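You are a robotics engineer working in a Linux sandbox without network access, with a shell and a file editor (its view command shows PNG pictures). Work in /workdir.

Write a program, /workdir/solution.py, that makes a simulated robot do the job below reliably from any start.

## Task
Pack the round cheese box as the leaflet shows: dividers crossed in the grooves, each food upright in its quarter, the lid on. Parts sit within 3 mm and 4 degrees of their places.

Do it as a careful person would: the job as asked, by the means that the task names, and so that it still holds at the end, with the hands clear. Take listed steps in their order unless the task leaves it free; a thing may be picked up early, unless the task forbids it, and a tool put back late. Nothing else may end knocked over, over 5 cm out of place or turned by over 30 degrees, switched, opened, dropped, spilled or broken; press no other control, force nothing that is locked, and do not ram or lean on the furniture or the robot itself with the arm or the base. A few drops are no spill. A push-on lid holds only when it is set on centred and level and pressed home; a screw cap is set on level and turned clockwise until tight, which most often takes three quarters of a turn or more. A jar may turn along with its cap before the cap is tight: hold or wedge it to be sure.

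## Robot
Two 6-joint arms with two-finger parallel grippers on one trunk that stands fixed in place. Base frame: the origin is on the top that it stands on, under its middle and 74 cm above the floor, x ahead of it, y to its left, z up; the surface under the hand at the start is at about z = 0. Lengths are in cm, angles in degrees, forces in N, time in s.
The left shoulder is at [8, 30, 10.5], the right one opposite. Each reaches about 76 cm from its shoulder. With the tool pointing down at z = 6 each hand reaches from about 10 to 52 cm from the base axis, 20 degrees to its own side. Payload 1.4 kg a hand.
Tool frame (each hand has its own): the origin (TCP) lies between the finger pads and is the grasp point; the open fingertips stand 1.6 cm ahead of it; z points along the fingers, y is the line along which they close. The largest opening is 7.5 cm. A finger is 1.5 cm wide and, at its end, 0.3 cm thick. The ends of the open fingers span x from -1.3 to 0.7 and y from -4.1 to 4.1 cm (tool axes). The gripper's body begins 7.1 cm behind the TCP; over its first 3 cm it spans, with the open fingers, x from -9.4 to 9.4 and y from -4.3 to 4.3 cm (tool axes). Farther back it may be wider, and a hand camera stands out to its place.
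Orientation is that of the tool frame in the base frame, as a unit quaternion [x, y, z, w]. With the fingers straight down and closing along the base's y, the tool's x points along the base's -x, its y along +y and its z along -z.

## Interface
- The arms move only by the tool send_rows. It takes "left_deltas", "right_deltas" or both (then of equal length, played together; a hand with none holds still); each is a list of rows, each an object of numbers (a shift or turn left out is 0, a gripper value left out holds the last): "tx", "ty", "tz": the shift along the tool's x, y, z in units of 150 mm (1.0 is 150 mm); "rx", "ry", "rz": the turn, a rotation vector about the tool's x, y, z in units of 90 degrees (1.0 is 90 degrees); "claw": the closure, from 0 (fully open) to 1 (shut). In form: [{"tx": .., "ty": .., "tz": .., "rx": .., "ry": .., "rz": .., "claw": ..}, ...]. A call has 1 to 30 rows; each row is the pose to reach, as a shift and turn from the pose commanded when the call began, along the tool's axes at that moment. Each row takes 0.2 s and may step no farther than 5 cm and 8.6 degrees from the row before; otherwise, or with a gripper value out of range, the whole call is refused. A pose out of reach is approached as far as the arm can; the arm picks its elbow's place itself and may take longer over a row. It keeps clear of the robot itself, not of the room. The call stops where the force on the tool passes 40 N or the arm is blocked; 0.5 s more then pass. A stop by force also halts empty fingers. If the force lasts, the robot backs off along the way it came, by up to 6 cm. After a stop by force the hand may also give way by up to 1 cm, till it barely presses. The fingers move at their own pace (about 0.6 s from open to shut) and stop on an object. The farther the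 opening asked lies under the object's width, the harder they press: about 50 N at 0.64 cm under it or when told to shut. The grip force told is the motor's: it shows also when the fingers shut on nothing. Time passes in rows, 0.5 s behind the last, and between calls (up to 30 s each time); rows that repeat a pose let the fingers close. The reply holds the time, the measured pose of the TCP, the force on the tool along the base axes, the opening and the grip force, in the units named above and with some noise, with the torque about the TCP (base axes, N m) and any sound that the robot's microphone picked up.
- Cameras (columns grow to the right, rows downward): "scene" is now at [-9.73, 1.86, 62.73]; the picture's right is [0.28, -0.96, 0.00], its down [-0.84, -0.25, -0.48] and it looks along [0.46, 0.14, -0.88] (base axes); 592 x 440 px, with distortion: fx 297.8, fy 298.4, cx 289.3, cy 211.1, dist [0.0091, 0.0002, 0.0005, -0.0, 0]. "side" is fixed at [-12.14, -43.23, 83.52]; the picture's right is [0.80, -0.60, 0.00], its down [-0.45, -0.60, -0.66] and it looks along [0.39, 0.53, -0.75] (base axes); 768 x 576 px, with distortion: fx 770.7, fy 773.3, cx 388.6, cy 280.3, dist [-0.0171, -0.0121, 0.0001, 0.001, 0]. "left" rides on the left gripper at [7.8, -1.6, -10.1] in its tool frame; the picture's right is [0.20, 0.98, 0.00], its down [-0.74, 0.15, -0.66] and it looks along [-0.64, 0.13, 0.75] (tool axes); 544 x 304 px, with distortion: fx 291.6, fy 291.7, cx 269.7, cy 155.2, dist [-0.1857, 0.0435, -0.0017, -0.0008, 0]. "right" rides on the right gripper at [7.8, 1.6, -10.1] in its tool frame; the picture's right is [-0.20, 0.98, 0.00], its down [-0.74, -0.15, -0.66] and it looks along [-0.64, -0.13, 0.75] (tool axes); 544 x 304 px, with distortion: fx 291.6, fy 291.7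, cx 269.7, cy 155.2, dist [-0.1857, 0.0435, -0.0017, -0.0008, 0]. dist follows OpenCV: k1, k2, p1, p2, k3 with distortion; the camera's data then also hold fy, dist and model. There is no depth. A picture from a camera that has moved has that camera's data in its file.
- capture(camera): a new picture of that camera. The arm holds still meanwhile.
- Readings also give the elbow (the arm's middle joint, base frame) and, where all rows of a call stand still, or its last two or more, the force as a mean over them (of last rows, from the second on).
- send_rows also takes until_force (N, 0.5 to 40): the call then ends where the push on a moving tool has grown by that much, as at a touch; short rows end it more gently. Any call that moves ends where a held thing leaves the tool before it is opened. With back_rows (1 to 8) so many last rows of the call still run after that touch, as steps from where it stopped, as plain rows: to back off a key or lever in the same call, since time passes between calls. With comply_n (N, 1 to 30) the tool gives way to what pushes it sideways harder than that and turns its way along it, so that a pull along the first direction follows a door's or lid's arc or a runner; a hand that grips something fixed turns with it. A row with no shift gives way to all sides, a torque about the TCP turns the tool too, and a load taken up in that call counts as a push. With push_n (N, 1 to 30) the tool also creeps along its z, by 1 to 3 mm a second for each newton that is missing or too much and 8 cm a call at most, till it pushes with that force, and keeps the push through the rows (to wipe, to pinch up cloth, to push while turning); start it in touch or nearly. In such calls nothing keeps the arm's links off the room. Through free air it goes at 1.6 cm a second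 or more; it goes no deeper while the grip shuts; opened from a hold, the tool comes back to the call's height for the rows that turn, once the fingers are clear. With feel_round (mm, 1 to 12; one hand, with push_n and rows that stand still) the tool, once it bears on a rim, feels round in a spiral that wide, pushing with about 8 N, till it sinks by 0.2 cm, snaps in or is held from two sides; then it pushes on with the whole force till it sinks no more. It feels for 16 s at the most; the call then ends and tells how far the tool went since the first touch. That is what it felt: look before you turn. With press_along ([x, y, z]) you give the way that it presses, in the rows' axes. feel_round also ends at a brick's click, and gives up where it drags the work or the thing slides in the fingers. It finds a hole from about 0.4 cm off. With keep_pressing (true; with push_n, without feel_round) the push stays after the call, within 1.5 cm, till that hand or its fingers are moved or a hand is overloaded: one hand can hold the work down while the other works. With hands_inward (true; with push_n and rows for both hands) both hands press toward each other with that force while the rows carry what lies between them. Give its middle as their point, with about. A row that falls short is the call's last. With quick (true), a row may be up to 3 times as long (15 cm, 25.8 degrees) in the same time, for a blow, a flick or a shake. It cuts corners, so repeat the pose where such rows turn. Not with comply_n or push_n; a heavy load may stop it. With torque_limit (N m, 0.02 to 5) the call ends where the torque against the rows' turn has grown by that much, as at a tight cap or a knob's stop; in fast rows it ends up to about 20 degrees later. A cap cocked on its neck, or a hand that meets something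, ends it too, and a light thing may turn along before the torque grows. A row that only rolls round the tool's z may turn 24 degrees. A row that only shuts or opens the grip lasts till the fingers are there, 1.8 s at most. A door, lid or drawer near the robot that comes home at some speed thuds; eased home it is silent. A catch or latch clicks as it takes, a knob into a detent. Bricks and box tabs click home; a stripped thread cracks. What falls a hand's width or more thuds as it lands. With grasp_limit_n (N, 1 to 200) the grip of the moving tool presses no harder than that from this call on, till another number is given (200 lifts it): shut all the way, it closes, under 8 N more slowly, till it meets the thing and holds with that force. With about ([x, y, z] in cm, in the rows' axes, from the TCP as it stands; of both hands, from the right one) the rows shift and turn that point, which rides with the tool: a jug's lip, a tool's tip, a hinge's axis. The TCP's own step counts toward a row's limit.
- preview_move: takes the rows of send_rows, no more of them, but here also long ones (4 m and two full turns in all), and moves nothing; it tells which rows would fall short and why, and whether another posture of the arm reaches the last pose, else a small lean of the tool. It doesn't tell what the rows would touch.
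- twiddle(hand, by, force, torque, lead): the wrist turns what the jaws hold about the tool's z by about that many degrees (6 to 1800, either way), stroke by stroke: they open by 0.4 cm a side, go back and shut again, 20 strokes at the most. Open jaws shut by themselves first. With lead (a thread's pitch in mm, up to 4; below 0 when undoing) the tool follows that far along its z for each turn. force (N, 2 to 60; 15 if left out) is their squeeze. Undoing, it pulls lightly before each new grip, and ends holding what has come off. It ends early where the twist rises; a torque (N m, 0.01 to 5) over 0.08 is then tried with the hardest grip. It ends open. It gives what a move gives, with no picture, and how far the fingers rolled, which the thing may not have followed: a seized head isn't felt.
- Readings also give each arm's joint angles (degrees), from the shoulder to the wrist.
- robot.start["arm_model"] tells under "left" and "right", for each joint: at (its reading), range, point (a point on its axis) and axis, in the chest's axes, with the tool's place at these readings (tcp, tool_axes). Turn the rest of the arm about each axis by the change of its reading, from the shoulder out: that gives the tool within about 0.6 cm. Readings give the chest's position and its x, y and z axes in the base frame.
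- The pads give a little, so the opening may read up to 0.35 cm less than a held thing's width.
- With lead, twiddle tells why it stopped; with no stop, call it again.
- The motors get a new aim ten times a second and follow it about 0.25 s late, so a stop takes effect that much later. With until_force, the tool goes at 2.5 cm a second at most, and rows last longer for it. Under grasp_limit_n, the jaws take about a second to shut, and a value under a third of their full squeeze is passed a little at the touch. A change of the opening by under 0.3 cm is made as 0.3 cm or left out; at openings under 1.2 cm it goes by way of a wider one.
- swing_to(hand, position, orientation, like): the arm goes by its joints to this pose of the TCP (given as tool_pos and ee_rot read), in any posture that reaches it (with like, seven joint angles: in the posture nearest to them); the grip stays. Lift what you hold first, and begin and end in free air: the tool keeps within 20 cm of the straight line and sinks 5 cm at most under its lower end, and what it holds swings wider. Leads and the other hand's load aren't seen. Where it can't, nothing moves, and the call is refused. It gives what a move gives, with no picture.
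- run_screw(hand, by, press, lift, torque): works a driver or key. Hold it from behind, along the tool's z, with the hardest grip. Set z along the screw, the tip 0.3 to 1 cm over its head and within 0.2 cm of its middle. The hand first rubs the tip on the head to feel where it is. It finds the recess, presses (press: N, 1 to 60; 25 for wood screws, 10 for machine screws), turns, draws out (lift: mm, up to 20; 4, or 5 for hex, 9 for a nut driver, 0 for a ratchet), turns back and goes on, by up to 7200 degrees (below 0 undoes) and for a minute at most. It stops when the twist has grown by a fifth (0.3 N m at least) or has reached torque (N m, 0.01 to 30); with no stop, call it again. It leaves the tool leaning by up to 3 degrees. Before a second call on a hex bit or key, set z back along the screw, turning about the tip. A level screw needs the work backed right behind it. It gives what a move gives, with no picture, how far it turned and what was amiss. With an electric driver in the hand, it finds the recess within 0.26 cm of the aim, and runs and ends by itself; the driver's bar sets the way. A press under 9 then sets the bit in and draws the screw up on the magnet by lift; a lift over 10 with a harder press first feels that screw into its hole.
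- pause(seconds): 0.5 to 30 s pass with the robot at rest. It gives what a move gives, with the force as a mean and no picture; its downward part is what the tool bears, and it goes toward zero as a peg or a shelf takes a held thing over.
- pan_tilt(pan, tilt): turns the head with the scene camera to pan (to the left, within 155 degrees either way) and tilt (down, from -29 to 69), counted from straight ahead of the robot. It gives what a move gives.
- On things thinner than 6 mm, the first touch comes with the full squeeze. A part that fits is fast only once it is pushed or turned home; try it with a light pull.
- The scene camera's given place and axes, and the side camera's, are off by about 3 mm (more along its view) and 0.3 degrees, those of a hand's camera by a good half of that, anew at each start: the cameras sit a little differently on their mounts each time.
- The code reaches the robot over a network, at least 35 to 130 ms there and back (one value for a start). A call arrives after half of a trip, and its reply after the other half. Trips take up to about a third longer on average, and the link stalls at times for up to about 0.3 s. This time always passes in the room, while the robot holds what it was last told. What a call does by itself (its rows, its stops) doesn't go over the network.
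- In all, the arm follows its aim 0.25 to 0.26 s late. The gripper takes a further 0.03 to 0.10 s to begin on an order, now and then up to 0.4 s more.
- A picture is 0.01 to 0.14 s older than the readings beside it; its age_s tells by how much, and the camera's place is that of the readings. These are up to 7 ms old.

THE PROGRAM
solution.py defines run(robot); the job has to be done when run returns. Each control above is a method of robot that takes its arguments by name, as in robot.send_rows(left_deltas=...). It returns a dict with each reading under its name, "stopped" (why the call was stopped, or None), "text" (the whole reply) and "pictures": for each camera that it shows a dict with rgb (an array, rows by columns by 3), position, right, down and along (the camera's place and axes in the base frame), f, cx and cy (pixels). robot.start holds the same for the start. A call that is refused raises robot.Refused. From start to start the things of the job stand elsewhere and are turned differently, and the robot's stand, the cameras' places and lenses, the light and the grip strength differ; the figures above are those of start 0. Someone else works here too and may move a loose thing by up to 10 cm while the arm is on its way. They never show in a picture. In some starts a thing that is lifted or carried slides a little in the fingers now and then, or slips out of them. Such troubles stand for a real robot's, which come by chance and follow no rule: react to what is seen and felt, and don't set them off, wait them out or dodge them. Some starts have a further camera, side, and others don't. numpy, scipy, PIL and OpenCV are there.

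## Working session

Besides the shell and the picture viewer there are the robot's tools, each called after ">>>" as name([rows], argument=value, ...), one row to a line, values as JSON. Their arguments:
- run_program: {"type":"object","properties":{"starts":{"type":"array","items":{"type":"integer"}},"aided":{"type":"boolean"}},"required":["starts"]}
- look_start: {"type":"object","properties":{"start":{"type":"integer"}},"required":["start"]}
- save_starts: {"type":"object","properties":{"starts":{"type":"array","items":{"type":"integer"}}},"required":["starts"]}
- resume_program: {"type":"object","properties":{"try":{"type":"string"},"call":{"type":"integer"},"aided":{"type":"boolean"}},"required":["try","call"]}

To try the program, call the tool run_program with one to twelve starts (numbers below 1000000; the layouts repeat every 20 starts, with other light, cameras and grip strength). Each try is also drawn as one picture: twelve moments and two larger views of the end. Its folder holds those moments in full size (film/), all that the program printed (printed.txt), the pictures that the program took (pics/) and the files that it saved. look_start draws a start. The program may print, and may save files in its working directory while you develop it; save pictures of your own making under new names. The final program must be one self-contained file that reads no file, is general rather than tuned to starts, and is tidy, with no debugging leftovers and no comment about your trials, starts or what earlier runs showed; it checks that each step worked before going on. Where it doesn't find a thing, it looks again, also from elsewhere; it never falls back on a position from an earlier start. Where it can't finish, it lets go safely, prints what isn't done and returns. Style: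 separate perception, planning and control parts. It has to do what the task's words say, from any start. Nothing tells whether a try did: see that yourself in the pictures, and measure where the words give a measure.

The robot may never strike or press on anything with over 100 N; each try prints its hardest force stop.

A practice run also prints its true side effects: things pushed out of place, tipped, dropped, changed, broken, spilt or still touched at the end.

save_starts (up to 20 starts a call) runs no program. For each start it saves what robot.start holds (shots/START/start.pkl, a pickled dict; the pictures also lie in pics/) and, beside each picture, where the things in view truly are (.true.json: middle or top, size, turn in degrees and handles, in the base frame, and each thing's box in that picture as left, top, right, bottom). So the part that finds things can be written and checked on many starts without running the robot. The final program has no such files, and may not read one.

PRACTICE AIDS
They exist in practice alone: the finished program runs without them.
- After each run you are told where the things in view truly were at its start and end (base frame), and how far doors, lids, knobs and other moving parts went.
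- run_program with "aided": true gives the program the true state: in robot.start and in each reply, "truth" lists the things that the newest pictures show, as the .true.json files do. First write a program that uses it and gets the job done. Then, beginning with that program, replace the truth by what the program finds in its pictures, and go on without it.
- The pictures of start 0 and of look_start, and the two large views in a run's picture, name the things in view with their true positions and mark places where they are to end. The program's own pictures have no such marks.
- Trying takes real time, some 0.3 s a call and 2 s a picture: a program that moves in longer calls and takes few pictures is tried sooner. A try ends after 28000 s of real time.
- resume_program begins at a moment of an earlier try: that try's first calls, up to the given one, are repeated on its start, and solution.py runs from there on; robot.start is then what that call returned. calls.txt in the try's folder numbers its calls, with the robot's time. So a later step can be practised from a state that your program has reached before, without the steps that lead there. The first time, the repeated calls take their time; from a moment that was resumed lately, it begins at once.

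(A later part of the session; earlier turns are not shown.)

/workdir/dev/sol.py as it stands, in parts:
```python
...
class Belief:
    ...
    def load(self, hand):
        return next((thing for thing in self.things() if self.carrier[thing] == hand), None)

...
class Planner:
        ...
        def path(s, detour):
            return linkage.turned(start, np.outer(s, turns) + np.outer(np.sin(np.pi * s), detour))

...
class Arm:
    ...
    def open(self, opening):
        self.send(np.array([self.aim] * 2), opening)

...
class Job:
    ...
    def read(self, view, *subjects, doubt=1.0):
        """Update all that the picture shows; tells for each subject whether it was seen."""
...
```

```bash
cd /workdir; cat src/p3_planning.py src/p4_control.py
```

```text
# ======================================================================================
# Planning
# ======================================================================================

HEADROOM = 1.4     # of a hand over the things
SAG = 1.4          # by which what it carries may slide down
JOINT_MARGIN = 4
TUCKED = np.array([-30, 85, 80, 0])  # the middle four joints of an arm that is drawn in and up
STEEPEST_GRIP = 55  # from the vertical
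STAND_OFF = 7  # from which one hand comes in to take a part from the other
LET_GO = 1.4   # by which that other then opens
SHOVE = 3.3    # how far a divider is pushed along when it lies too close to something

Grasp = namedtuple("Grasp", "hand grip turn kind score")  # kind is the Grips that grip is one of


def other_hand(hand):
    return HANDS[hand == HANDS[0]]


def mast_distance(points):
    """The head's mast stands at the origin and leans back."""
    return np.minimum(drum_distance(points, 7.0, 0, 11),
                      drum_distance(points + np.multiply.outer(points[..., 2], 0.1 * X), 4.0, 0, 70))


def lowest(thing, T):
    return apply(T, thing.hull())[..., 2].min()


def blend(count):
    """Fractions of a move, easing in and out; the largest step is about 1.5 / count."""
    s = np.arange(1, count + 1) / count
    return s * s * (3 - 2 * s)


def straight(start, end, step):
    """Poses along a straight line, no more than step apart."""
    move = untwist(invert(start) @ end)
    count = int(1.5 * max(np.linalg.norm(move[:3]) / step, np.linalg.norm(move[3:]) / 4)) + 1
    return start @ twist(np.outer(blend(count), move))


class Planner:
    """Chooses poses and routes for the hands, from the belief."""

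    def __init__(self, belief):
        self.belief, self.linkages = belief, belief.linkages
        self.random = np.random.default_rng(0)
        self.variety = 0.0  # how freely it departs from the best choice, which may have failed before

    def rest_pose(self, hand):
        """Out of the other arm's way and of the head's view, without swinging out to the right."""
        yaw, reach, height, pitch = (108, 40, 15, 20) if hand == "left" else (0, 24, 30, 50)
        return tool_pose(self.linkages[hand].base + reach * level(yaw) + height * Z, yaw, pitch)

    def nearest_hand(self, point):
        return min(HANDS, key=lambda hand: np.linalg.norm(point - self.linkages[hand].base))

    def free_height(self, laden=False):
        """The height above which nothing is in the way."""
        belief = self.belief
        tops = [apply(belief.place(thing), thing.hull())[:, 2].max() for thing in belief.things()
                if isinstance(thing, Part) and belief.carrier[thing] not in HANDS]
        return max([Box.height, *tops]) + HEADROOM + SAG * laden

    def distance(self, points, ignore=()):
        belief = self.belief
        return np.minimum.reduce([belief.distance(points, ignore), mast_distance(points),
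                                  points[..., 1] - belief.table_end - 2,
                                  *(fixture.distance(points) for fixture in belief.trays + belief.racks)])

    def arm_gap(self, hand, T, other_pose, fingers=finger_edges(MAX_OPENING)[::9]):
        return ball_gap(*self.linkages[hand].balls(T, fingers),
                        *self.linkages[other_hand(hand)].balls(other_pose, fingers))

    def clearance(self, hand, T, opening, ignore=()):
        """The least gap from the arm, its foot left out, to the things that it doesn't hold."""
        centres, radii = self.linkages[hand].balls(T, finger_edges(opening))
        return (self.distance(centres[..., 1:, :], [*ignore, self.belief.load(hand)]) - radii[1:]).min(-1)

    def freedom(self, hand, T):
        """Positive where the arm can take the true pose T; 1 or more where it can with ease."""
        linkage, reading = self.linkages[hand], self.belief.reading_for(hand, T, rounds=1)
        return np.minimum((linkage.slack(reading) - JOINT_MARGIN) / 12, linkage.self_gap(reading) / 2)

    def strain(self, hand, T):
        """How far the wrist is turned from straight, where the arm is known best."""
        angles = self.linkages[hand].solve(T)[0]
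        return np.abs(angles[..., 5]) / 300 + np.abs(angles[..., 4]) / 100

    def opening(self, hand, T, part, width):
        """How wide to open round the part at the tool pose T, sharing the room with its surroundings."""
        plays = np.linspace(*part.play, 8)
        room = [min(play / 2, self.clearance(hand, T, width + play, [part]) + 0.05) for play in plays]
        return width + plays[np.argmax(room)]

    def rate(self, hand, part, place, grips, width):
        """How well the hand can grip or release the part at the place, in each of its turns; -inf if not."""
        T = place @ part.turns() @ grips[..., None, :, :]
        lifted = raised(T, Box.height + HEADROOM + SAG - lowest(part, place))
        freedom = np.minimum(self.freedom(hand, T), self.freedom(hand, lifted))
        score = np.full(freedom.shape, -np.inf)
        able = (freedom > 0) & (-T[..., 2, 2] > np.cos(np.radians(STEEPEST_GRIP)))
        if able.any():
            T = T[able]
            gap = self.clearance(hand, T, width + part.play[0], [part])
            shut = self.distance(apply(T, finger_edges(width + 0.1)[::3]), [part]).min(-1)
            apart = self.arm_gap(hand, np.array([T, lifted[able]]), self.rest_pose(other_hand(hand))).min(0)
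            rating = (2 * np.minimum(gap / 0.5, 1) + 0.5 * np.minimum(gap, 1.5) + np.minimum(freedom[able], 1)
                      - self.strain(hand, T) + self.variety * self.random.random(len(T)))
            score[able] = np.where((np.minimum(gap, shut) > -0.1) & (apart > 2.5), rating, -np.inf)
        return score

    def best_grasp(self, part, start, kinds, onward):
        """The best grip of these kinds with either hand, or None; onward(hand) rates what is to follow."""
        options = []
        for hand, grips in product(HANDS, kinds):
            scores = grips.merits[:, None] + self.rate(hand, part, start, grips.poses, grips.width) + onward(hand)
            k, turn = np.unravel_index(scores.argmax(), scores.shape)
            if np.isfinite(scores[k, turn]):
                options.append(Grasp(hand, grips.poses[k], part.turns()[turn], grips, scores[k, turn]))
        return max(options, default=None, key=lambda grasp: grasp.score)

    def grasp(self, part, start, goal):
        """The best way to take the part from the start to the goal with one grip, or None."""
        grips = part.grips()
        return self.best_grasp(part, start, [grips],
                               lambda hand: self.rate(hand, part, goal, grips.poses, grips.width).max(1)[:, None])

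    def rescue(self, part, goal):
        """The best way to pick the part up at all, or None; rather with the hand that is far from the goal."""
        start, last = self.belief.place(part), self.nearest_hand(goal[:3, 3])
        kinds = [part.grips(), *(part.rescue_grips() if tilt_of(start) > 30 else ())]
        return self.best_grasp(part, start, kinds, lambda hand: 1.5 * (hand != last))

    def shove(self, divider):
        """The touch from which to push a lying divider along, towards more room and easier reach; or None."""
        start = self.belief.place(divider)
        hulls = apply(start @ divider.turns() @ pose(p=-SHOVE * X), divider.hull())
        hulls[..., 2] = np.maximum(hulls[..., 2], 0.8)
        room = np.minimum(self.distance(hulls, [divider]), 1)
        reach = np.min([np.linalg.norm(hulls.mean(1) - self.linkages[hand].base, axis=1) for hand in HANDS], 0)
        prospects = 2 * room.min(1) + 2 * room.mean(1) - np.abs(reach - 30) / 5
        return self.best_grasp(divider, start, [divider.touches()], lambda hand: prospects)

    def turn_for(self, part, goal):
        """The best of its equal turns in which to bring the held part to the goal, or None."""
        hand = self.belief.carrier[part]
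        scores = self.rate(hand, part, goal, self.belief.relative(hand, part), self.belief.opening[hand])
        return part.turns()[scores.argmax()] if np.isfinite(scores.max()) else None

    def relay(self, part, goal, origin, spots):
        """Where to stand the held part for another grip to take it on: where it came from, or on a spot; or None."""
        ring = spots[:, None] + 2 * Z + np.vstack([spokes(12) * (part.radius + 1), spokes(6) * part.radius / 2])
        spots = spots[self.distance(ring, [part]).min(1) > 1.5]
        reach = np.max([np.linalg.norm(spots - self.linkages[hand].base, axis=1) for hand in HANDS], 0)
        places = list(pose(p=spots[np.argsort(reach)][:40:5]))
        if tilt_of(origin) < 1 and origin[2, 3] < Box.floor:
            places.insert(0, origin)
        return next((place for place in places
                     if self.turn_for(part, place) is not None and self.grasp(part, place, goal)), None)

    def hand_gap(self, hand, T, opening):
        """How far the hand keeps from the other one, shut or letting go, when it is at T in that one's tool frame."""
        other = other_hand(hand)
        gaps = [ball_gap(*self.linkages[hand].housing(T), *self.linkages[other].housing(np.eye(4))) - 2]
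        for span in self.belief.opening[other] + np.array([0, LET_GO]):
            gaps += [finger_distance(apply(T, finger_edges(opening)), span).min(-1),
                     finger_distance(apply(invert(T), finger_edges(span)), opening).min(-1)]
        return np.minimum.reduce(gaps)

    def meeting_room(self, giver, offers, takes):
        """Positive where the giver can hold its load out at the offer, and the other hand come in to the take."""
        taker, load = other_hand(giver), self.belief.load(giver)
        low = apply(offers @ self.belief.relative(load, giver), load.hull())[..., 2].min(-1)
        margins = [low - self.free_height(laden=True), self.arm_gap(taker, offers @ takes, offers, NO_POINTS) - 2.2]
        for hand, T in ((giver, offers), (taker, offers @ takes)):
            centres, radii = self.linkages[hand].balls(T)
            margins += [2 * self.freedom(hand, T) - 1, 2 * self.freedom(hand, T @ pose(p=-STAND_OFF * Z)) - 1,
                        (self.distance(centres[:, 1:], [load]) - radii[1:]).min(-1) - 2.2]
        return np.minimum.reduce(margins)

    def best_meeting(self, giver, takes, merits):
        """The best offer and the index of its take, by sampling ever closer round the best so far; or None."""
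        count, random = 1500, self.random
        spots = random.uniform((20, -12, 11), (44, 12, 24), (count, 3))
        yaw, pitch, roll = random.uniform((-110, -20, -100), (110, 70, 100), (count, 3)).T
        offers = tool_pose(spots, heading(spots - self.linkages[giver].base) + yaw, pitch, roll)
        choice = random.integers(len(takes), size=count)
        for spread in (1, 0.8, 0.6, 0.45, 0.3, 0.2, 0):
            room = self.meeting_room(giver, offers, takes[choice])
            strain = self.strain(giver, offers) + self.strain(other_hand(giver), offers @ takes[choice])
            scores = 8 * np.minimum(room, 0.2) + np.minimum(room, 1.5) + merits[choice] - strain - offers[:, 2, 3] / 10
            best = np.argsort(-scores)[:60]
            offers, choice, room = offers[np.tile(best, 20)], choice[np.tile(best, 20)], room[best[0]]
            offers[60:] = offers[60:] @ twist(spread * random.normal(0, (3, 3, 3, 18, 18, 18), (1140, 6)))
            choice[700:] = random.integers(len(takes), size=500)
        return (offers[0], choice[0]) if room > 0 else None

    def meeting(self, part, goal):
        """Where to hold out the part, and the grasp with which the other hand takes it on towards the goal."""
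        giver, turns = self.belief.carrier[part], part.turns()
        taker = other_hand(giver)
        for rescuing, grips in enumerate([part.grips(), *part.rescue_grips()]):
            takes = self.belief.relative(part, giver) @ turns @ grips.poses[:, None]
            gap = self.hand_gap(taker, takes, grips.width + part.play[1])
            onward = self.rate(taker, part, goal, grips.poses, grips.width).max(1)
            if rescuing or part.stands:
                onward = np.maximum(onward, -2)
            merits = (grips.merits + onward)[:, None] + 2 * np.minimum(gap, 1.2)
            able = (gap > 0.3) & np.isfinite(merits)
            found = able.any() and self.best_meeting(giver, takes[able], merits[able])
            if found:
                k, turn = np.argwhere(able)[found[1]]
                return found[0], Grasp(taker, grips.poses[k], turns[turn], grips, merits[k, turn])
        raise Setback(f"the {part.name} can't be brought to its place")

    def viewpoint(self, hand, target, distance, turn, pitch):
        """A tool pose whose camera sees the target beside the fingers, as near to the wish as may be; or None.

        turn is the wished heading of the view, counted from that of the target from the arm's base.
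        The other hand is left room to come down.
        """
        linkage = self.linkages[hand]
        yaw = heading(target - linkage.base) + turn
        yaws, pitches, distances = grid(yaw + np.arange(-100.0, 101, 10), pitch + np.arange(-15.0, 21, 5),
                                        distance * np.array([0.9, 1, 1.12, 1.25, 1.4]))
        T = tool_pose((0, 0, 0), yaws, pitches)
        camera = T @ linkage.mount
        T[:, :3, 3] = target - camera[:, :3, 3] - distances[:, None] * (camera[:, :3, :3] @ unit(Z - 0.24 * Y))
        cost = (np.abs(yaws - yaw) / 40 + np.abs(pitches - pitch) / 20 + 4 * np.abs(distances / distance - 1)
                + self.variety * self.random.random(len(T)))
        able = (self.freedom(hand, T) > 0.4) & (T[:, 2, 3] > self.free_height() + TIP[2])
        T, cost = T[able], cost[able]
        links, sizes = linkage.links(T)
        share = np.linspace(0.1, 1, 7)
        sight = (T @ linkage.mount)[:, None, :3, 3] * (1 - share[:, None]) + np.outer(share, target)
        other_poses = raised(self.belief.tool(other_hand(hand)), np.array([[0], [-4], [-8]]))
        able = ((self.clearance(hand, T, MAX_OPENING) > 1.5) & (self.arm_gap(hand, T, other_poses).min(0) > 3.5)
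                & (ball_gap(sight, share * distance / 4, links[:, Linkage.UPPER_ARM], sizes[Linkage.UPPER_ARM]) > 0))
        return T[able][cost[able].argmin()] if able.any() else None

    def shortfall(self, hand, readings):
        """By how much a path keeps less room than it should; near its ends, it only has to gain room."""
        belief, linkage, load = self.belief, self.linkages[hand], self.belief.load(hand)
        T = belief.tool(hand, reading=readings)
        margins = [self.clearance(hand, T, belief.opening[hand]) - 1.2,
                   self.arm_gap(hand, T, belief.tool(other_hand(hand))) - 3,
                   (linkage.slack(readings) - JOINT_MARGIN) / 3, 2 * (linkage.self_gap(readings) - 0.5)]
        if load:
            hull = apply(T @ belief.relative(load, hand), load.hull())
            margins.append(self.distance(hull, [load]).min(-1) - 1.2 - SAG)
        gain = 0.1 * np.r_[0, np.linalg.norm(np.diff(T[:, :3, 3], axis=0), axis=1).cumsum()]
        return sum((np.minimum(np.minimum(m[0] + gain, m[-1] + gain[-1] - gain), 0) - m).max().clip(0) for m in margins)

    def route(self, hand, start, end, step):
        """Poses to command from the start to the end: the joints turn evenly, with the least detour that is clear."""
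        linkage, samples = self.linkages[hand], np.linspace(0, 1, 31)
        turns = linkage.solve(end)[0] - linkage.solve(start)[0]
        halfway = linkage.turned(start, turns / 2)
        sizes = np.r_[0, np.geomspace(1.5, 16, 60)][:, None]
        shifts = sizes * unit(self.random.standard_normal((len(sizes), 3)) + 1.5 * Z)
        angles = linkage.solve(halfway)[0]
        tucks = np.outer(np.linspace(0.3, 1.3, 6), np.r_[0, TUCKED - angles[1:5], 0])
        detours = np.vstack([linkage.solve(pose(p=shifts) @ halfway)[0] - angles, tucks])

        def path(s, detour):
            return linkage.turned(start, np.outer(s, turns) + np.outer(np.sin(np.pi * s), detour))

        least, best = 1.3, None
        for detour in np.roll(detours, -int(15 * self.variety), 0):
            short = self.shortfall(hand, path(samples, detour))
            if short < least - 0.1:
                least, best = short, detour
            if least < 0.15:
                break
        if best is None:
            raise NoRoute(f"there is no clear route for the {hand} hand")
        T = path(samples, best)
        moves = np.linalg.norm(untwist(invert(T[:-1]) @ T[1:]).reshape(-1, 2, 3), axis=-1)
        return path(blend(int(1.5 * len(moves) * (moves / (step, 7)).max()) + 2), best)


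# ======================================================================================
# Control
# ======================================================================================

class Arm:
    """Moves one hand to true poses, by way of the belief's calibration."""

    STIFFNESS = 6    # N per cm
    LEAST_FELT = 16  # N; the joints' friction hides smaller forces
    MOST_LAG = 1.0   # degrees by which a joint trails its command in free air
    NEAR_ENOUGH = (1.2, 1.2, 1.2, 4, 4, 4)  # to a pose that is out of reach

    def __init__(self, robot, belief, planner, hand):
        self.robot, self.belief, self.planner, self.hand = robot, belief, planner, hand
        self.linkage = belief.linkages[hand]
        self.aim = belief.reading[hand]  # the pose last commanded
        self.trim = np.zeros(6)          # by how much the joints have trailed their command, beyond friction
        self.span = 0.0                  # the width of what it last closed on

    @property
    def pose(self):
        return self.belief.tool(self.hand)

    @property
    def opening(self):
        return self.belief.opening[self.hand]

    def joints(self, T=None):
        return self.linkage.solve(self.belief.reading[self.hand] if T is None else T)[0]

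    def send(self, aims, opening=None, **options):
        """Command up to 30 poses; any stop but that at an awaited touch is a setback."""
        rows = [dict(zip(("tx", "ty", "tz", "rx", "ry", "rz"), move.tolist()))
                for move in untwist(invert(self.aim) @ aims) / (15, 15, 15, 90, 90, 90)]
        if opening is not None:
            rows[0]["claw"] = float(np.clip(1 - opening / MAX_OPENING, 0, 1))
        try:
            reply = self.robot.send_rows(**{self.hand + "_deltas": rows}, **options)
        except self.robot.Refused as refusal:
            raise Setback(f"a move of the {self.hand} hand was refused: {refusal}") from None
        for hand in HANDS:
            self.belief.note_reading(hand, read_tool(reply, hand))
            self.belief.opening[hand] = reply[hand + "_grip_width"]
        reading, stopped = self.belief.reading[self.hand], reply["stopped"]
        if stopped and "as much as was asked" in stopped:
            move = untwist(invert(self.aim) @ aims[-1])
            progress = dot((invert(self.aim) @ reading)[:3, 3], unit(move[:3])) + 0.3
            self.aim = self.aim @ twist(move * progress / np.linalg.norm(move[:3]))
            return
        short = stopped or "out of reach" in reply["text"]
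        self.aim = reading if short else aims[-1]
        if stopped or (np.abs(untwist(invert(self.aim) @ aims[-1])) > self.NEAR_ENOUGH).any():
            raise Setback(f"the {self.hand} hand was stopped: {stopped or 'out of reach'}")

    @staticmethod
    def drag(turns):
        """By how much friction keeps the joints behind their command after these turns."""
        return 0.25 * np.tanh(turns / 0.4)

    def aim_for(self, target):
        reading = self.belief.reading_for(self.hand, target)
        return self.linkage.turned(reading, self.trim + self.drag(self.joints(reading) - self.joints()))

    def follow(self, aims, **options):
        """Move through free air; what the arm then trails beyond its friction is made up for from now on."""
        before = self.joints()
        for part in np.array_split(np.concatenate([aims, aims[-1:]]), len(aims) // 30 + 1):
            self.send(part, **options)
        lag = self.joints(self.aim) - self.joints() - self.drag(self.joints() - before)
        self.trim = np.clip(0.7 * self.trim + 0.3 * lag, -1.5, 1.5)

    def catch_up(self):
        """After a stop the robot's command is only roughly known; in free air the readings tell it again."""
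        lag = self.joints(self.aim) - self.joints()
        self.aim = self.linkage.turned(self.aim, np.clip(lag, -self.MOST_LAG, self.MOST_LAG) - lag)
        self.trim = np.clip(self.trim, -self.MOST_LAG, self.MOST_LAG)

    def travel(self, target, **options):
        """Go a long way, round whatever is in between."""
        step = 2.6 if self.belief.load(self.hand) else 3.8
        self.follow(self.planner.route(self.hand, self.aim, self.aim_for(target), step), **options)
        self.catch_up()

    def slide(self, target, step=1.5, **options):
        """Go in a straight line."""
        self.follow(straight(self.aim, self.aim_for(target), step), **options)

    def miss(self, target):
        """How far it is from the target, in one figure; height matters less."""
        shift, turn = self.pose[:3, 3] - target[:3, 3], untwist(invert(self.pose) @ target)[3:]
        return max(np.linalg.norm(shift * (1, 1, 0.4)), np.linalg.norm(turn) / 8)

    def settle(self, target, tolerance):
        """Work the arm against its friction until it is at the target."""
        trim = self.trim
        for _ in range(7):
            if self.miss(target) < tolerance:
                return
            self.slide(target, 1.0)
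        self.trim = trim

    def push(self, target, force):
        """Go straight to the target and so far below it that the soft arm bears on it with this force."""
        aim = self.aim_for(raised(target, -force / self.STIFFNESS))
        self.send(straight(self.aim, aim, 0.5)[:30], until_force=max(force, self.LEAST_FELT))

    def rise(self, height):
        if height > 0.3:
            self.slide(raised(self.pose, height))
            self.catch_up()

    def back_off(self):
        """Open a little, and draw back along the fingers."""
        self.open(self.opening + LET_GO)
        self.slide(self.pose @ pose(p=-STAND_OFF * Z))

    def open(self, opening):
        self.send(np.array([self.aim] * 2), opening)

    def close(self, width, force):
        """Shut the fingers; tells whether they have come to rest on something of this width."""
        self.span = width
        try:
            self.send(np.array([self.aim] * 7), 0, grasp_limit_n=force)
            for _ in range(3):
                before = self.opening
                self.send(self.aim[None])
                if abs(self.opening - before) < 0.06:
                    break
        except Setback:
            return False
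        return self.holds()

    def holds(self):
        return max(self.span - 0.6, 0.15) < self.opening < self.span + 0.3
```

```bash
cd /workdir; sed -n 1,290p src/p5_job.py
```

```text
# ======================================================================================
# The job
# ======================================================================================

GRIPPED = np.array([0.06, 0.3, 0.04, 1.5, 0.4, 1.5])     # how far the fingers move a part as they close
SET_DOWN = np.array([0.1, 0.1, 0.12, 1, 1, 0.5])         # and as they open
IN_GROOVES = np.array([0.07, 0.04, 0.1, 0.3, 0.3, 0.3])  # how far a divider may be off its seat when let go
DROP = 0.2  # from which a food is let go, so that the floor doesn't hinder its placing
ATTEMPTS = 14


class Job:
    def __init__(self, robot):
        self.belief = Belief(robot.start, {hand: Linkage(robot.start, hand) for hand in HANDS})
        self.vision, self.planner = Vision(robot, self.belief), Planner(self.belief)
        self.arms = {hand: Arm(robot, self.belief, self.planner, hand) for hand in HANDS}
        self.box, self.leaflet, self.parts = Box(), Leaflet(), leaflet_steps()
        self.dividers, self.foods, self.lid = self.parts[:2], self.parts[2:-1], self.parts[-1]
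        self.calibrated = set()  # hands that have had a good look at the box
        self.box_place = None    # where the box stood when it was last found
        self.doubtful = set()    # parts that were lost and have been found again only from afar
        self.origins = {}        # where each part was last picked up

    # ---- looking

    def leeway(self, thing):
        """How far the thing may have shifted unnoticed."""
        if self.belief.carrier[thing] in HANDS:
            return SLIPPED
        return WEDGED if self.belief.carrier[thing] is self.box and thing not in self.foods else NUDGED

    def read(self, view, *subjects, doubt=1.0):
        """Update all that the picture shows; tells for each subject whether it was seen."""
        belief, seen = self.belief, {}
        others = [thing for thing in belief.things()
                  if thing not in (*subjects, self.leaflet, *self.doubtful) and belief.carrier[thing] not in HANDS]
        for thing in sorted([*others, *subjects], key=lambda thing: thing is not self.box):
            seen[thing] = self.vision.observe(view, thing, self.leeway(thing) * doubt * (thing in subjects))
            if seen[thing] is False and thing in subjects:
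                seen[thing] = self.vision.observe(view, thing, 3 * self.leeway(thing)) or False
        if np.linalg.norm(belief.middle(self.box) - self.box_place) > MOVED:
            self.doubt_grooves()
            raise Setback("the box has been moved")
        return [seen[thing] for thing in subjects]

    def doubt_grooves(self):
        """The box is in a new place and may have been turned too, so its grooves have to be found anew."""
        self.box.grooves_known, self.box_place = False, self.belief.middle(self.box)
        self.calibrated.clear()

    def look(self, camera, *subjects, **options):
        return self.read(self.vision.capture(camera), *subjects, **options)

    def expect(self, camera, *subjects, **options):
        """Take a picture, which must not deny any of the subjects."""
        view = self.vision.capture(camera)
        for thing, seen in zip(subjects, self.read(view, *subjects, **options)):
            if seen is False and self.belief.carrier[thing] not in HANDS:
                self.belief.forget(thing)
                raise Setback(f"the {thing.name} is not where it was expected")
        return view

    def check_room(self, view, point):
        """Make sure that no food has been moved to where the fingers are going."""
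        for food in self.foods:
            stands_loose = self.belief.carrier[food] is None and food not in self.doubtful
            if stands_loose and self.vision.intrudes(view, food, point):
                self.belief.forget(food)
                raise Setback(f"the {food.name} has been moved")

    def face(self, hand, target, distance, turn=0, pitch=25):
        """Bring an empty hand's camera to bear on the target; False if that can't be done."""
        viewpoint = None if self.belief.load(hand) else self.planner.viewpoint(hand, target, distance, turn, pitch)
        if viewpoint is not None:
            with suppress(NoRoute):
                self.arms[hand].travel(viewpoint, opening=MAX_OPENING)
                return True
        return False

    def rest(self, hand):
        arm, target = self.arms[hand], self.planner.rest_pose(hand)
        if np.linalg.norm(arm.pose[:3, 3] - target[:3, 3]) > 4:
            arm.travel(target)

    def vantages(self):
        """Pictures of the table: from the head, then from the hands as they go over it."""
        for hand in HANDS:
            self.rest(hand)
        yield self.vision.overview()
        for hand, bearings in (("left", (60, 20, -20, -55)), ("right", (15, 45))):
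            for bearing in bearings:
                if self.face(hand, self.belief.linkages[hand].base + 30 * level(bearing), 32):
                    yield self.vision.capture(hand)
                    yield self.vision.capture("scene")
            self.rest(hand)

    def missing(self):
        return [thing for thing in (self.box, self.leaflet, *self.parts)
                if thing in self.belief.lost or thing not in self.belief.carrier]

    def find(self, view, thing):
        """Look for a missing thing where it last rested, and then everywhere."""
        belief, vision = self.belief, self.vision
        seen_before, dropped = thing in belief.carrier, thing in belief.dropped
        if seen_before and not dropped and vision.observe(view, thing, self.leeway(thing)):
            belief.lost.discard(thing)
        elif seen_before and thing in self.parts:
            T = vision.locate([view], thing, vision.spots(thing))
            if T is not None and vision.adopt(view, thing, T):
                self.doubtful.add(thing)
        elif vision.discover(view, thing, vision.spots(thing)) and thing is self.box:
            self.doubt_grooves()

    def survey(self):
        """Search for the missing things, and check that the loose ones are where they were."""
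        belief = self.belief
        unchecked = [thing for thing in belief.things() if belief.carrier[thing] is None]
        for view in self.vantages():
            for thing in self.missing():
                self.find(view, thing)
            while unchecked:
                thing = unchecked.pop()
                if self.vision.observe(view, thing) is False:
                    belief.forget(thing)
                    self.find(view, thing)
            if not self.missing():
                return
        raise Setback("not to be seen: " + ", ".join(thing.name for thing in self.missing()))

    def calibrate(self, hand):
        """Let the hand look at the box from a few sides, which tells the errors of its readings."""
        self.rest(other_hand(hand))
        aligned, doubt = False, 0 if self.calibrated else 45
        for turn, pitch, distance in ((0, 22, 27), (40, 15, 23), (-40, 25, 24)):
            if self.face(hand, self.belief.middle(self.box), distance, turn, pitch):
                aligned = aligned or self.vision.find_grooves(self.vision.capture(hand), self.box, doubt)
                self.expect(hand, self.box)
        if not aligned:
            raise Setback("the grooves of the box are not to be seen")
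        self.calibrated.add(hand)

    def examine(self, part):
        """Tell from several sides how a part has come to rest, and check that from one more."""
        belief, vision = self.belief, self.vision
        middle = belief.middle(part)
        hand = self.planner.nearest_hand(middle)
        self.rest(other_hand(hand))
        views = []
        for camera, turn in (("scene", None), (hand, -70), (hand, 70), (hand, 35), (hand, -25)):
            if camera == "scene" or self.face(hand, middle, 26, turn, 15 - abs(turn) / 7):
                views.append(vision.capture(camera))
                self.read(views[-1])
        T = vision.locate(views, part, vision.spots(part, middle, 6))
        vision.tried.setdefault(part, []).append((middle, 0.25 if T is None else 0.05))
        if T is not None and vision.adopt(views[-1], part, T):
            if part in self.dividers:
                vision.find_notch(views, part)
            self.face(hand, belief.middle(part), 16 + part.radius, 20, 25)
            if self.look(hand, part)[0]:
                self.doubtful.discard(part)
                if part in self.dividers:
                    vision.lay_flat(part)
                return
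        belief.forget(part)
        raise Setback(f"the {part.name} is not where it seemed to be")

    def inspect(self):
        """Look at the foods in the box from several sides."""
        hand = self.planner.nearest_hand(self.belief.middle(self.box))
        foods = unseen = [food for food in self.foods if self.is_in_box(food)]
        self.rest(other_hand(hand))
        for turn in (70, 0, -70):
            if self.face(hand, self.belief.middle(self.box) + Z, 21, turn, 5):
                box_seen, *seen = self.look(hand, self.box, *foods)
                if box_seen is False:
                    raise Setback("the box is not where it was expected")
                unseen = [food for food, sight in zip(foods, seen) if food in unseen and not sight]
        for food in unseen:
            self.belief.forget(food)
        if unseen:
            raise Setback("not in its quarter: " + ", ".join(food.name for food in unseen))

    def confirm(self, hand, part):
        """Look from a corner of the cross whether a divider or the lid is home."""
        T = self.belief.place(self.box)
        corner = heading(T[:, 0]) + 45 - heading(T[:3, 3] - self.belief.linkages[hand].base)
        self.face(hand, T[:3, 3], 28, wrap(corner, 90))
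        self.expect(hand, self.box, part)
        if not self.fits(part):
            raise Setback(f"the {part.name} is not home")

    def seat(self, part):
        return self.belief.place(self.box) @ part.seat

    def misfit(self, part):
        """How far the part is from its seat: sideways, in height and in degrees."""
        T = invert(part.seat) @ self.belief.relative(part, self.box)
        turn = abs(wrap(heading(T[:, 0]), part.symmetry)) if part.symmetry else 0
        lean = np.degrees(np.arctan2(np.hypot(*T[:2, 2] * part.lean), T[2, 2]))
        return np.array([np.hypot(*T[:2, 3]), T[2, 3], np.hypot(lean, turn)])

    def fits(self, part, allowance=1.0):
        return (self.misfit(part) < allowance * np.array(part.tolerance)).all()

    def is_in_box(self, part):
        return part in self.belief.things() and self.belief.carrier[part] is self.box

    def is_packed(self, part, allowance=1.0):
        return self.is_in_box(part) and self.fits(part, allowance)

    # ---- taking and releasing a part

    def transfer(self, part, carrier, sigma):
        self.belief.hand_over(part, carrier, sigma)
        self.belief.dropped.discard(part)
        self.belief.lost_along.pop(part, None)
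        self.vision.tried.pop(part, None)
        self.box.filled = {divider.yaw for divider in self.dividers if self.is_in_box(divider)}

    def take(self, part, grasp, back, far):
        """Close in on the part from this far in the direction back, looking on the way, and grip it."""
        belief, arm, hand = self.belief, self.arms[grasp.hand], grasp.hand
        belief.hand_over(part, belief.carrier[part], turn=grasp.turn)

        def target(distance=0.0):
            return pose(p=distance * back) @ belief.place(part) @ grasp.grip

        def shortfall():
            return dot(arm.pose[:3, 3] - target()[:3, 3], back)

        width, squeeze, sway = grasp.kind.width, grasp.kind.squeeze, grasp.kind.sway
        near = ((apply(belief.place(part), part.hull()) - apply(target(), TIP[None])) @ back).max() + 0.9
        arm.travel(target(far), opening=MAX_OPENING)
        self.check_room(self.expect(hand, part), target()[:3, 3])
        opening = self.planner.opening(hand, target(), part, width)
        arm.slide(target(near), opening=opening)
        self.expect(hand, part, doubt=0.2)
        arm.settle(target(near), (opening - width) / 8)
        arm.slide(target(), 0.8)
        if shortfall() < 0.9:
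            arm.settle(target(), grasp.kind.tolerance)
        if shortfall() > 0.6 or not arm.close(width, squeeze):
            arm.open(opening)
            if belief.carrier[part] not in HANDS:
                belief.forget(part)
            raise Setback(f"the fingers did not get hold of the {part.name}")
        self.transfer(part, hand, GRIPPED + (0, 0, 0, sway, 0, 0))
        slid = twist(untwist(belief.relative(part, hand) @ grasp.grip) * (1, 0, 1, 0, 1, 0))
        belief.constrain(part, hand, slid, [FREE, 0.02, FREE, sway, FREE, 0.25], grasp.grip)

    def shove(self, divider):
        """Push a lying divider along by one end, so that the fingers may get round it."""
        touch = self.planner.shove(divider)
        if touch is not None:
            arm, frame = self.arms[touch.hand], self.belief.place(divider) @ touch.turn
            T = frame @ touch.grip
            self.rest(other_hand(touch.hand))
            arm.travel(raised(T, self.planner.free_height()), opening=touch.kind.width + divider.play[0])
            arm.slide(raised(T, 1))
            arm.settle(raised(T, 1), 0.15)
            arm.slide(T, 0.5)
            arm.slide(pose(p=-(SHOVE + 0.5) * frame[:3, 0]) @ T, 0.6)
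            self.lift(touch.hand)

    def pick(self, part):
        """Grip the part where it rests, if possible in a way that also does for its seat."""
        belief, planner = self.belief, self.planner
        if part in self.doubtful:
            self.examine(part)
        self.origins[part] = origin = belief.place(part)
        belief.racks = belief.racks or [Rack(belief.place(divider)) for divider in self.dividers]
        grasp = planner.grasp(part, origin, self.seat(part)) or planner.rescue(part, self.seat(part))
        if grasp is None:
            self.doubtful.add(part)
            if part in self.dividers:
                self.shove(part)
            raise Setback(f"no hand could get at the {part.name}")
        self.rest(other_hand(grasp.hand))
        T = origin @ grasp.turn @ grasp.grip
        back = unit(Z - T[2, 1] * T[:3, 1])
        self.take(part, grasp, back, (planner.free_height() + 0.5 - apply(T, TIP[None])[0, 2]) / back[2])

    def lift(self, hand):
        """Rise until the hand and its load are above the things."""
        arm, load = self.arms[hand], self.belief.load(hand)
        low = apply(arm.pose, finger_edges(arm.opening))[:, 2].min()
        if load:
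            low = min(low, lowest(load, self.belief.place(load)) - SAG)
        arm.rise(self.planner.free_height() - low)
```

```bash
cd /workdir; sed -n 291,560p src/p5_job.py
```

```text
    def check_hold(self, part, *also):
        """Make sure that the part is still held, and see how it sits in the fingers."""
        hand = self.belief.carrier[part]
        if not self.arms[hand].holds():
            raise Setback(f"the {part.name} slipped out")
        self.expect(hand, *also, part)

    def is_held_well(self, part):
        return apply(self.belief.relative(self.belief.carrier[part], part), TIP[None])[0, 2] < part.height - 0.6

    def holder(self, part):
        return self.arms[self.belief.carrier[part]]

    def tool_over(self, part, goal, height=0.0):
        """The tool pose that brings the held part to this height over the goal."""
        return raised(goal @ self.belief.relative(self.belief.carrier[part], part), height)

    def carry(self, part, goal, *also):
        height = self.planner.free_height(laden=True) - lowest(part, goal)
        self.holder(part).travel(self.tool_over(part, goal, height))
        self.check_hold(part, *also)

    def let_go(self, part, carrier):
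        arm = self.holder(part)
        opening = self.planner.opening(arm.hand, arm.pose, part, arm.span)
        self.transfer(part, carrier, SET_DOWN)
        arm.open(opening)
        self.lift(arm.hand)

    def stand(self, part, carrier, floor):
        """Release the part, which comes to stand upright on a floor of this height."""
        self.let_go(part, carrier)
        T = self.belief.relative(part, carrier)
        upright = pose(about(Z, heading(T[:, 0])), (*T[:2, 3], floor))
        self.belief.constrain(part, carrier, upright, [FREE, FREE, 0.02, 0.15, 0.15, FREE])

    def set_aside(self, part, place):
        arm, goal = self.holder(part), place @ self.planner.turn_for(part, place)
        self.carry(part, goal)
        arm.slide(self.tool_over(part, goal, DROP), 0.8)
        arm.settle(self.tool_over(part, goal, DROP), 0.15)
        self.stand(part, None, place[2, 3])

    def pass_on(self, part):
        """Hand the part to the other hand, in the air."""
        giver = self.holder(part)
        offer, grasp = self.planner.meeting(part, self.seat(part))
        giver.travel(offer)
        self.check_hold(part)
        self.belief.unsettle(part, GRIPPED)
        self.take(part, grasp, -(self.belief.place(part) @ grasp.turn @ grasp.grip)[:3, 2], STAND_OFF)
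        giver.back_off()

    # ---- seating a part

    def place_food(self, food, turn):
        arm = self.holder(food)

        def target(height):
            return self.tool_over(food, self.seat(food) @ turn, height)

        self.carry(food, self.seat(food) @ turn, self.box)
        arm.slide(target(Box.height - 0.2))
        arm.settle(target(Box.height - 0.2), 0.15)
        self.check_hold(food, self.box)
        arm.slide(target(0.6), 1.0)
        self.look(arm.hand, self.box)
        arm.settle(target(DROP), 0.06)
        self.stand(food, self.box, Box.floor)
        self.look(arm.hand, self.box, food)

    def line_up(self, part, turn, witness="scene"):
        """Hold a divider or the lid exactly over its seat, just short of entering."""
        arm = self.holder(part)

        def target():
            return self.tool_over(part, self.seat(part) @ turn, part.entry - part.seat[2, 3] + 0.5)

        arm.slide(target())
        self.check_hold(part, self.box)
        self.look(witness, self.box, part)
        arm.settle(target(), 0.07)
        if arm.miss(target()) > 0.35:
            raise Setback(f"the {part.name} could not be lined up")

    def witness(self, divider):
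        """A camera that sees the held divider from the side, as that of the holding hand does not."""
        belief, hand = self.belief, other_hand(self.belief.carrier[divider])
        middle, normal = belief.middle(divider), belief.place(divider)[:3, 1]
        if abs(unit(belief.head[:3, 3] - middle) @ normal) > 0.35 and self.look("scene", divider)[0]:
            return "scene"
        broadside = wrap(heading(normal) - heading(middle - belief.linkages[hand].base), 180)
        return hand if self.face(hand, middle - 3 * Z, 28, broadside, 35) else "scene"

    def enter(self, divider, turn, witness):
        """Lower the divider until its corners are in the grooves; False if it catches."""
        entry = divider.entry - Box.floor
        self.belief.unsettle(divider, SLIPPED)
        self.look(witness, self.box, divider)
        self.line_up(divider, turn, witness)
        self.holder(divider).slide(self.tool_over(divider, self.seat(divider) @ turn, entry - 1), 0.5)
        self.check_hold(divider, self.box)
        self.look(witness, self.box, divider)
        _, height, angle = self.misfit(divider)
        return height < entry - 0.5 and angle < 2.5

    def place_divider(self, divider, turn):
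        arm = self.holder(divider)
        self.carry(divider, self.seat(divider) @ turn, self.box)
        self.expect("scene", self.box)
        witness = self.witness(divider)
        for force in (5, 8, 12):
            if self.enter(divider, turn, witness):
                arm.push(self.tool_over(divider, self.seat(divider) @ turn), force)
                self.look(arm.hand, self.box, divider)
            if self.misfit(divider)[1] < divider.height / 4:
                self.let_go(divider, self.box)
                self.belief.put(divider, divider.seat, IN_GROOVES, self.box)
                self.rest(other_hand(arm.hand))
                self.confirm(arm.hand, divider)
                self.belief.put(divider, divider.seat, IN_GROOVES, self.box)
                return
            self.lift(arm.hand)
        raise Setback(f"the {divider.name} did not go into its grooves")

    def lid_is_on(self):
        return (self.misfit(self.lid) < (self.lid.tolerance[0], 0.6, 3)).all()

    def place_lid(self, lid, turn):
        self.carry(lid, self.seat(lid) @ turn, self.box)
        self.expect("scene", self.box)
        for force in (20, 25, 30):
            self.line_up(lid, turn)
            self.press_lid(self.tool_over(lid, self.seat(lid) @ turn), force)
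            if self.lid_is_on():
                self.leave_lid()
                return
        raise Setback("the lid did not go on")

    def press_lid(self, home, force):
        arm = self.holder(self.lid)
        arm.push(home, force)
        self.look(arm.hand, self.lid)

    def leave_lid(self):
        hand = self.belief.carrier[self.lid]
        self.let_go(self.lid, self.box)
        self.confirm(hand, self.lid)

    def pack(self, part):
        """Bring the part to its seat; where one grip won't do, by way of a tray or of the other hand."""
        belief, planner = self.belief, self.planner
        place = self.place_food if part in self.foods else self.place_lid if part is self.lid else self.place_divider
        for _ in range(4):
            if belief.carrier[part] not in HANDS:
                self.pick(part)
            if part is self.lid and self.lid_is_on():
                self.press_lid(raised(self.holder(part).pose, -self.misfit(part)[1]), 32)
                return self.leave_lid()
            self.lift(belief.carrier[part])
            self.rest(other_hand(belief.carrier[part]))
            self.check_hold(part)
            if part in self.dividers:
                self.look("scene", part)
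            turn = planner.turn_for(part, self.seat(part))
            if turn is not None and (self.is_held_well(part) or not part.stands):
                return place(part, turn)
            spot = None
            if part.stands:
                spot = planner.relay(part, self.seat(part), self.origins[part], self.vision.bare_spots(part))
            if spot is None:
                self.pass_on(part)
            else:
                self.set_aside(part, spot)
        raise Setback(f"the {part.name} can't be brought to its place")

    def pack_food(self, food):
        """Pack the food, and once more if it is then seen to be off its place."""
        for allowance in (0.6, 0.8, 1.0):
            self.pack(food)
            self.inspect()
            if self.fits(food, allowance):
                return
        raise Setback(f"the {food.name} is off its place")

    # ---- the whole job

    def next_part(self):
        """The part in hand, or else the first that isn't packed; None when all are."""
        held = [part for part in self.parts if self.belief.carrier[part] in HANDS]
        return next(iter(held or [part for part in self.parts if not self.is_packed(part)]), None)

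    def withdraw(self):
        """Take both hands away from whatever they were doing, and note what they have lost."""
        belief = self.belief
        for hand, arm in self.arms.items():
            if belief.load(hand) and not arm.holds():
                belief.forget(belief.load(hand))
        for hand, arm in self.arms.items():
            if not belief.load(hand) and np.linalg.norm(belief.relative(hand, other_hand(hand))[:3, 3]) < STAND_OFF + 1:
                arm.back_off()
            if not (belief.load(hand) is self.lid and self.lid_is_on()):
                with suppress(Setback):
                    self.lift(hand)

    def work(self):
        """Do whatever is still to be done."""
        self.withdraw()
        if self.missing() or not any(self.belief.load(hand) for hand in HANDS):
            self.survey()
        for hand in reversed(HANDS):
            if not (hand in self.calibrated or self.belief.load(hand) or self.is_in_box(self.lid)):
                self.calibrate(hand)
        while part := self.next_part():
            if part in self.foods:
                self.pack_food(part)
            else:
                self.pack(part)
            self.planner.variety = 0
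        for hand in HANDS:
            self.rest(hand)
        self.expect("scene", self.lid)

    def give_up(self):
        """Put back whatever is held, lowering it until it touches, and tell what is left undone."""
        undone = [part.name for part in self.parts if not self.is_packed(part, 1.2)]
        print("Not done:", ", ".join(undone) or "the last check")
        for hand, arm in self.arms.items():
            load = self.belief.load(hand)
            if load:
                with suppress(Setback):
                    self.lift(hand)
                    self.carry(load, self.origins[load])
                with suppress(Setback):
                    arm.push(raised(arm.pose, TRAY_FLOOR - lowest(load, self.belief.place(load))), 3)
                with suppress(Setback):
                    self.let_go(load, None)
            with suppress(Setback):
                self.lift(hand)
                self.rest(hand)

    def run(self):
        with suppress(Setback):
            for arm in self.arms.values():
                yaw = tool_angles(arm.pose)[0]
                arm.slide(tool_pose(arm.pose[:3, 3] - 14 * level(yaw) + 2 * Z, yaw, 10), 3)
        for _ in range(ATTEMPTS):
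            try:
                self.work()
                return
            except (Setback, np.linalg.LinAlgError) as setback:
                print(f"Setback: {setback}")
                self.planner.variety = min(self.planner.variety + 0.3, 1.2)
        self.give_up()


def run(robot):
    Job(robot).run()
```

```bash
cd /workdir; ls dev/*.png | head -80; ls start0/pics; python - <<E
import json
print(open('/workdir/shots/0/pics/000_side.true.json').read()[:2500] if __import__('os').path.exists('/workdir/shots/0/pics/000_side.true.json') else __import__('os').listdir('/workdir/shots/0'))
E
```

```text
dev/m0.png
dev/m1.png
dev/p6.png
dev/p7.png
dev/z.png
000_left.json
000_left.png
000_right.json
000_right.png
000_scene.json
000_scene.png
000_side.json
000_side.png
{"time_s": 0.0, "things": [{"name": "round cheese box", "centre": [28.3, 14.6, 2.8], "size": [17.4, 17.4, 5.6], "yaw": -62.0, "tilt": 0, "foot_top_z": [0.0, 5.6], "box": [311, 225, 439, 346]}, {"name": "notched divider", "centre": [35.5, -11.7, 2.6], "size": [16.4, 0.4, 4.4], "yaw": -90.0, "tilt": 0, "foot_top_z": [0.4, 4.8], "box": [499, 334, 563, 417]}, {"name": "notched divider", "centre": [40.0, -11.7, 2.6], "size": [16.4, 0.4, 4.4], "yaw": -90.0, "tilt": 180, "foot_top_z": [0.4, 4.8], "box": [524, 318, 581, 378]}, {"name": "waxed cheddar truckle", "centre": [19.3, -16.6, 2.3], "size": [4.6, 4.6, 3.8], "yaw": -90.0, "tilt": 0, "foot_top_z": [0.4, 4.2], "box": [451, 463, 494, 514]}, {"name": "cracker stack", "centre": [19.3, -6.6, 2.5], "size": [4.3, 4.3, 4.1], "yaw": -90.0, "tilt": 0, "foot_top_z": [0.4, 4.5], "box": [400, 401, 437, 450]}, {"name": "herb goat cheese", "centre": [28.0, -16.6, 2.2], "size": [4.2, 4.2, 3.6], "yaw": -90.0, "tilt": 0, "foot_top_z": [0.4, 4.0], "box": [509, 426, 549, 472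]}, {"name": "fig chutney jar", "centre": [28.0, -6.6, 2.6], "size": [4.2, 4.2, 4.3], "yaw": -90.0, "tilt": 0, "foot_top_z": [0.4, 4.7], "box": [455, 366, 492, 412]}, {"name": "round box lid", "centre": [29.3, 42.5, 2.4], "size": [18.4, 18.4, 4.0], "yaw": -91.0, "tilt": 0, "foot_top_z": [0.4, 4.4], "box": [220, 142, 337, 225]}, {"name": "lid tray", "centre": [29.3, 42.5, 0.6], "size": [22.0, 28.0, 1.1], "yaw": -91.0, "tilt": 0, "foot_top_z": [0.0, 1.1], "box": [215, 118, 387, 261]}, {"name": "picnic cheese box leaflet", "centre": [56.8, 14.6, 13.3], "size": [42.0, 19.3, 26.5], "yaw": -93.0, "tilt": 0, "foot_top_z": [0.0, 26.5], "box": [400, -13, 703, 328]}, {"name": "picnic tray", "centre": [28.8, -11.6, 1.0], "size": [22.0, 28.0, 2.0], "yaw": -90.0, "tilt": 0, "foot_top_z": [0.0, 2.0], "box": [364, 315, 582, 556]}]}
```

```bash
cd /workdir; python - <<E
import cv2,glob,json
best=[]
for f in glob.glob('shots/*/pics/000_side.true.json'):
    for t in json.load(open(f))['things']:
        if 'leaflet' in t['name']:
            b=t['box']; best.append((min(b[1],0)+min(768-b[2],0),(b[2]-b[0]),f,b))
best.sort(reverse=True);print(best[:3])
_,_,f,b=best[0]
im=cv2.imread(f.replace('.true.json','.png'))[max(b[1],0):b[3],max(b[0],0):b[2]]
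cv2.imwrite('dev/z.png',cv2.resize(im,None,fx=3.5,fy=3.5,interpolation=cv2.INTER_CUBIC))
E
```

```text
[(0, 319, 'shots/17/pics/000_side.true.json', [337, 12, 656, 312]), (0, 308, 'shots/2/pics/000_side.true.json', [370, 12, 678, 331]), (0, 299, 'shots/3/pics/000_side.true.json', [6, 57, 305, 337])]
```

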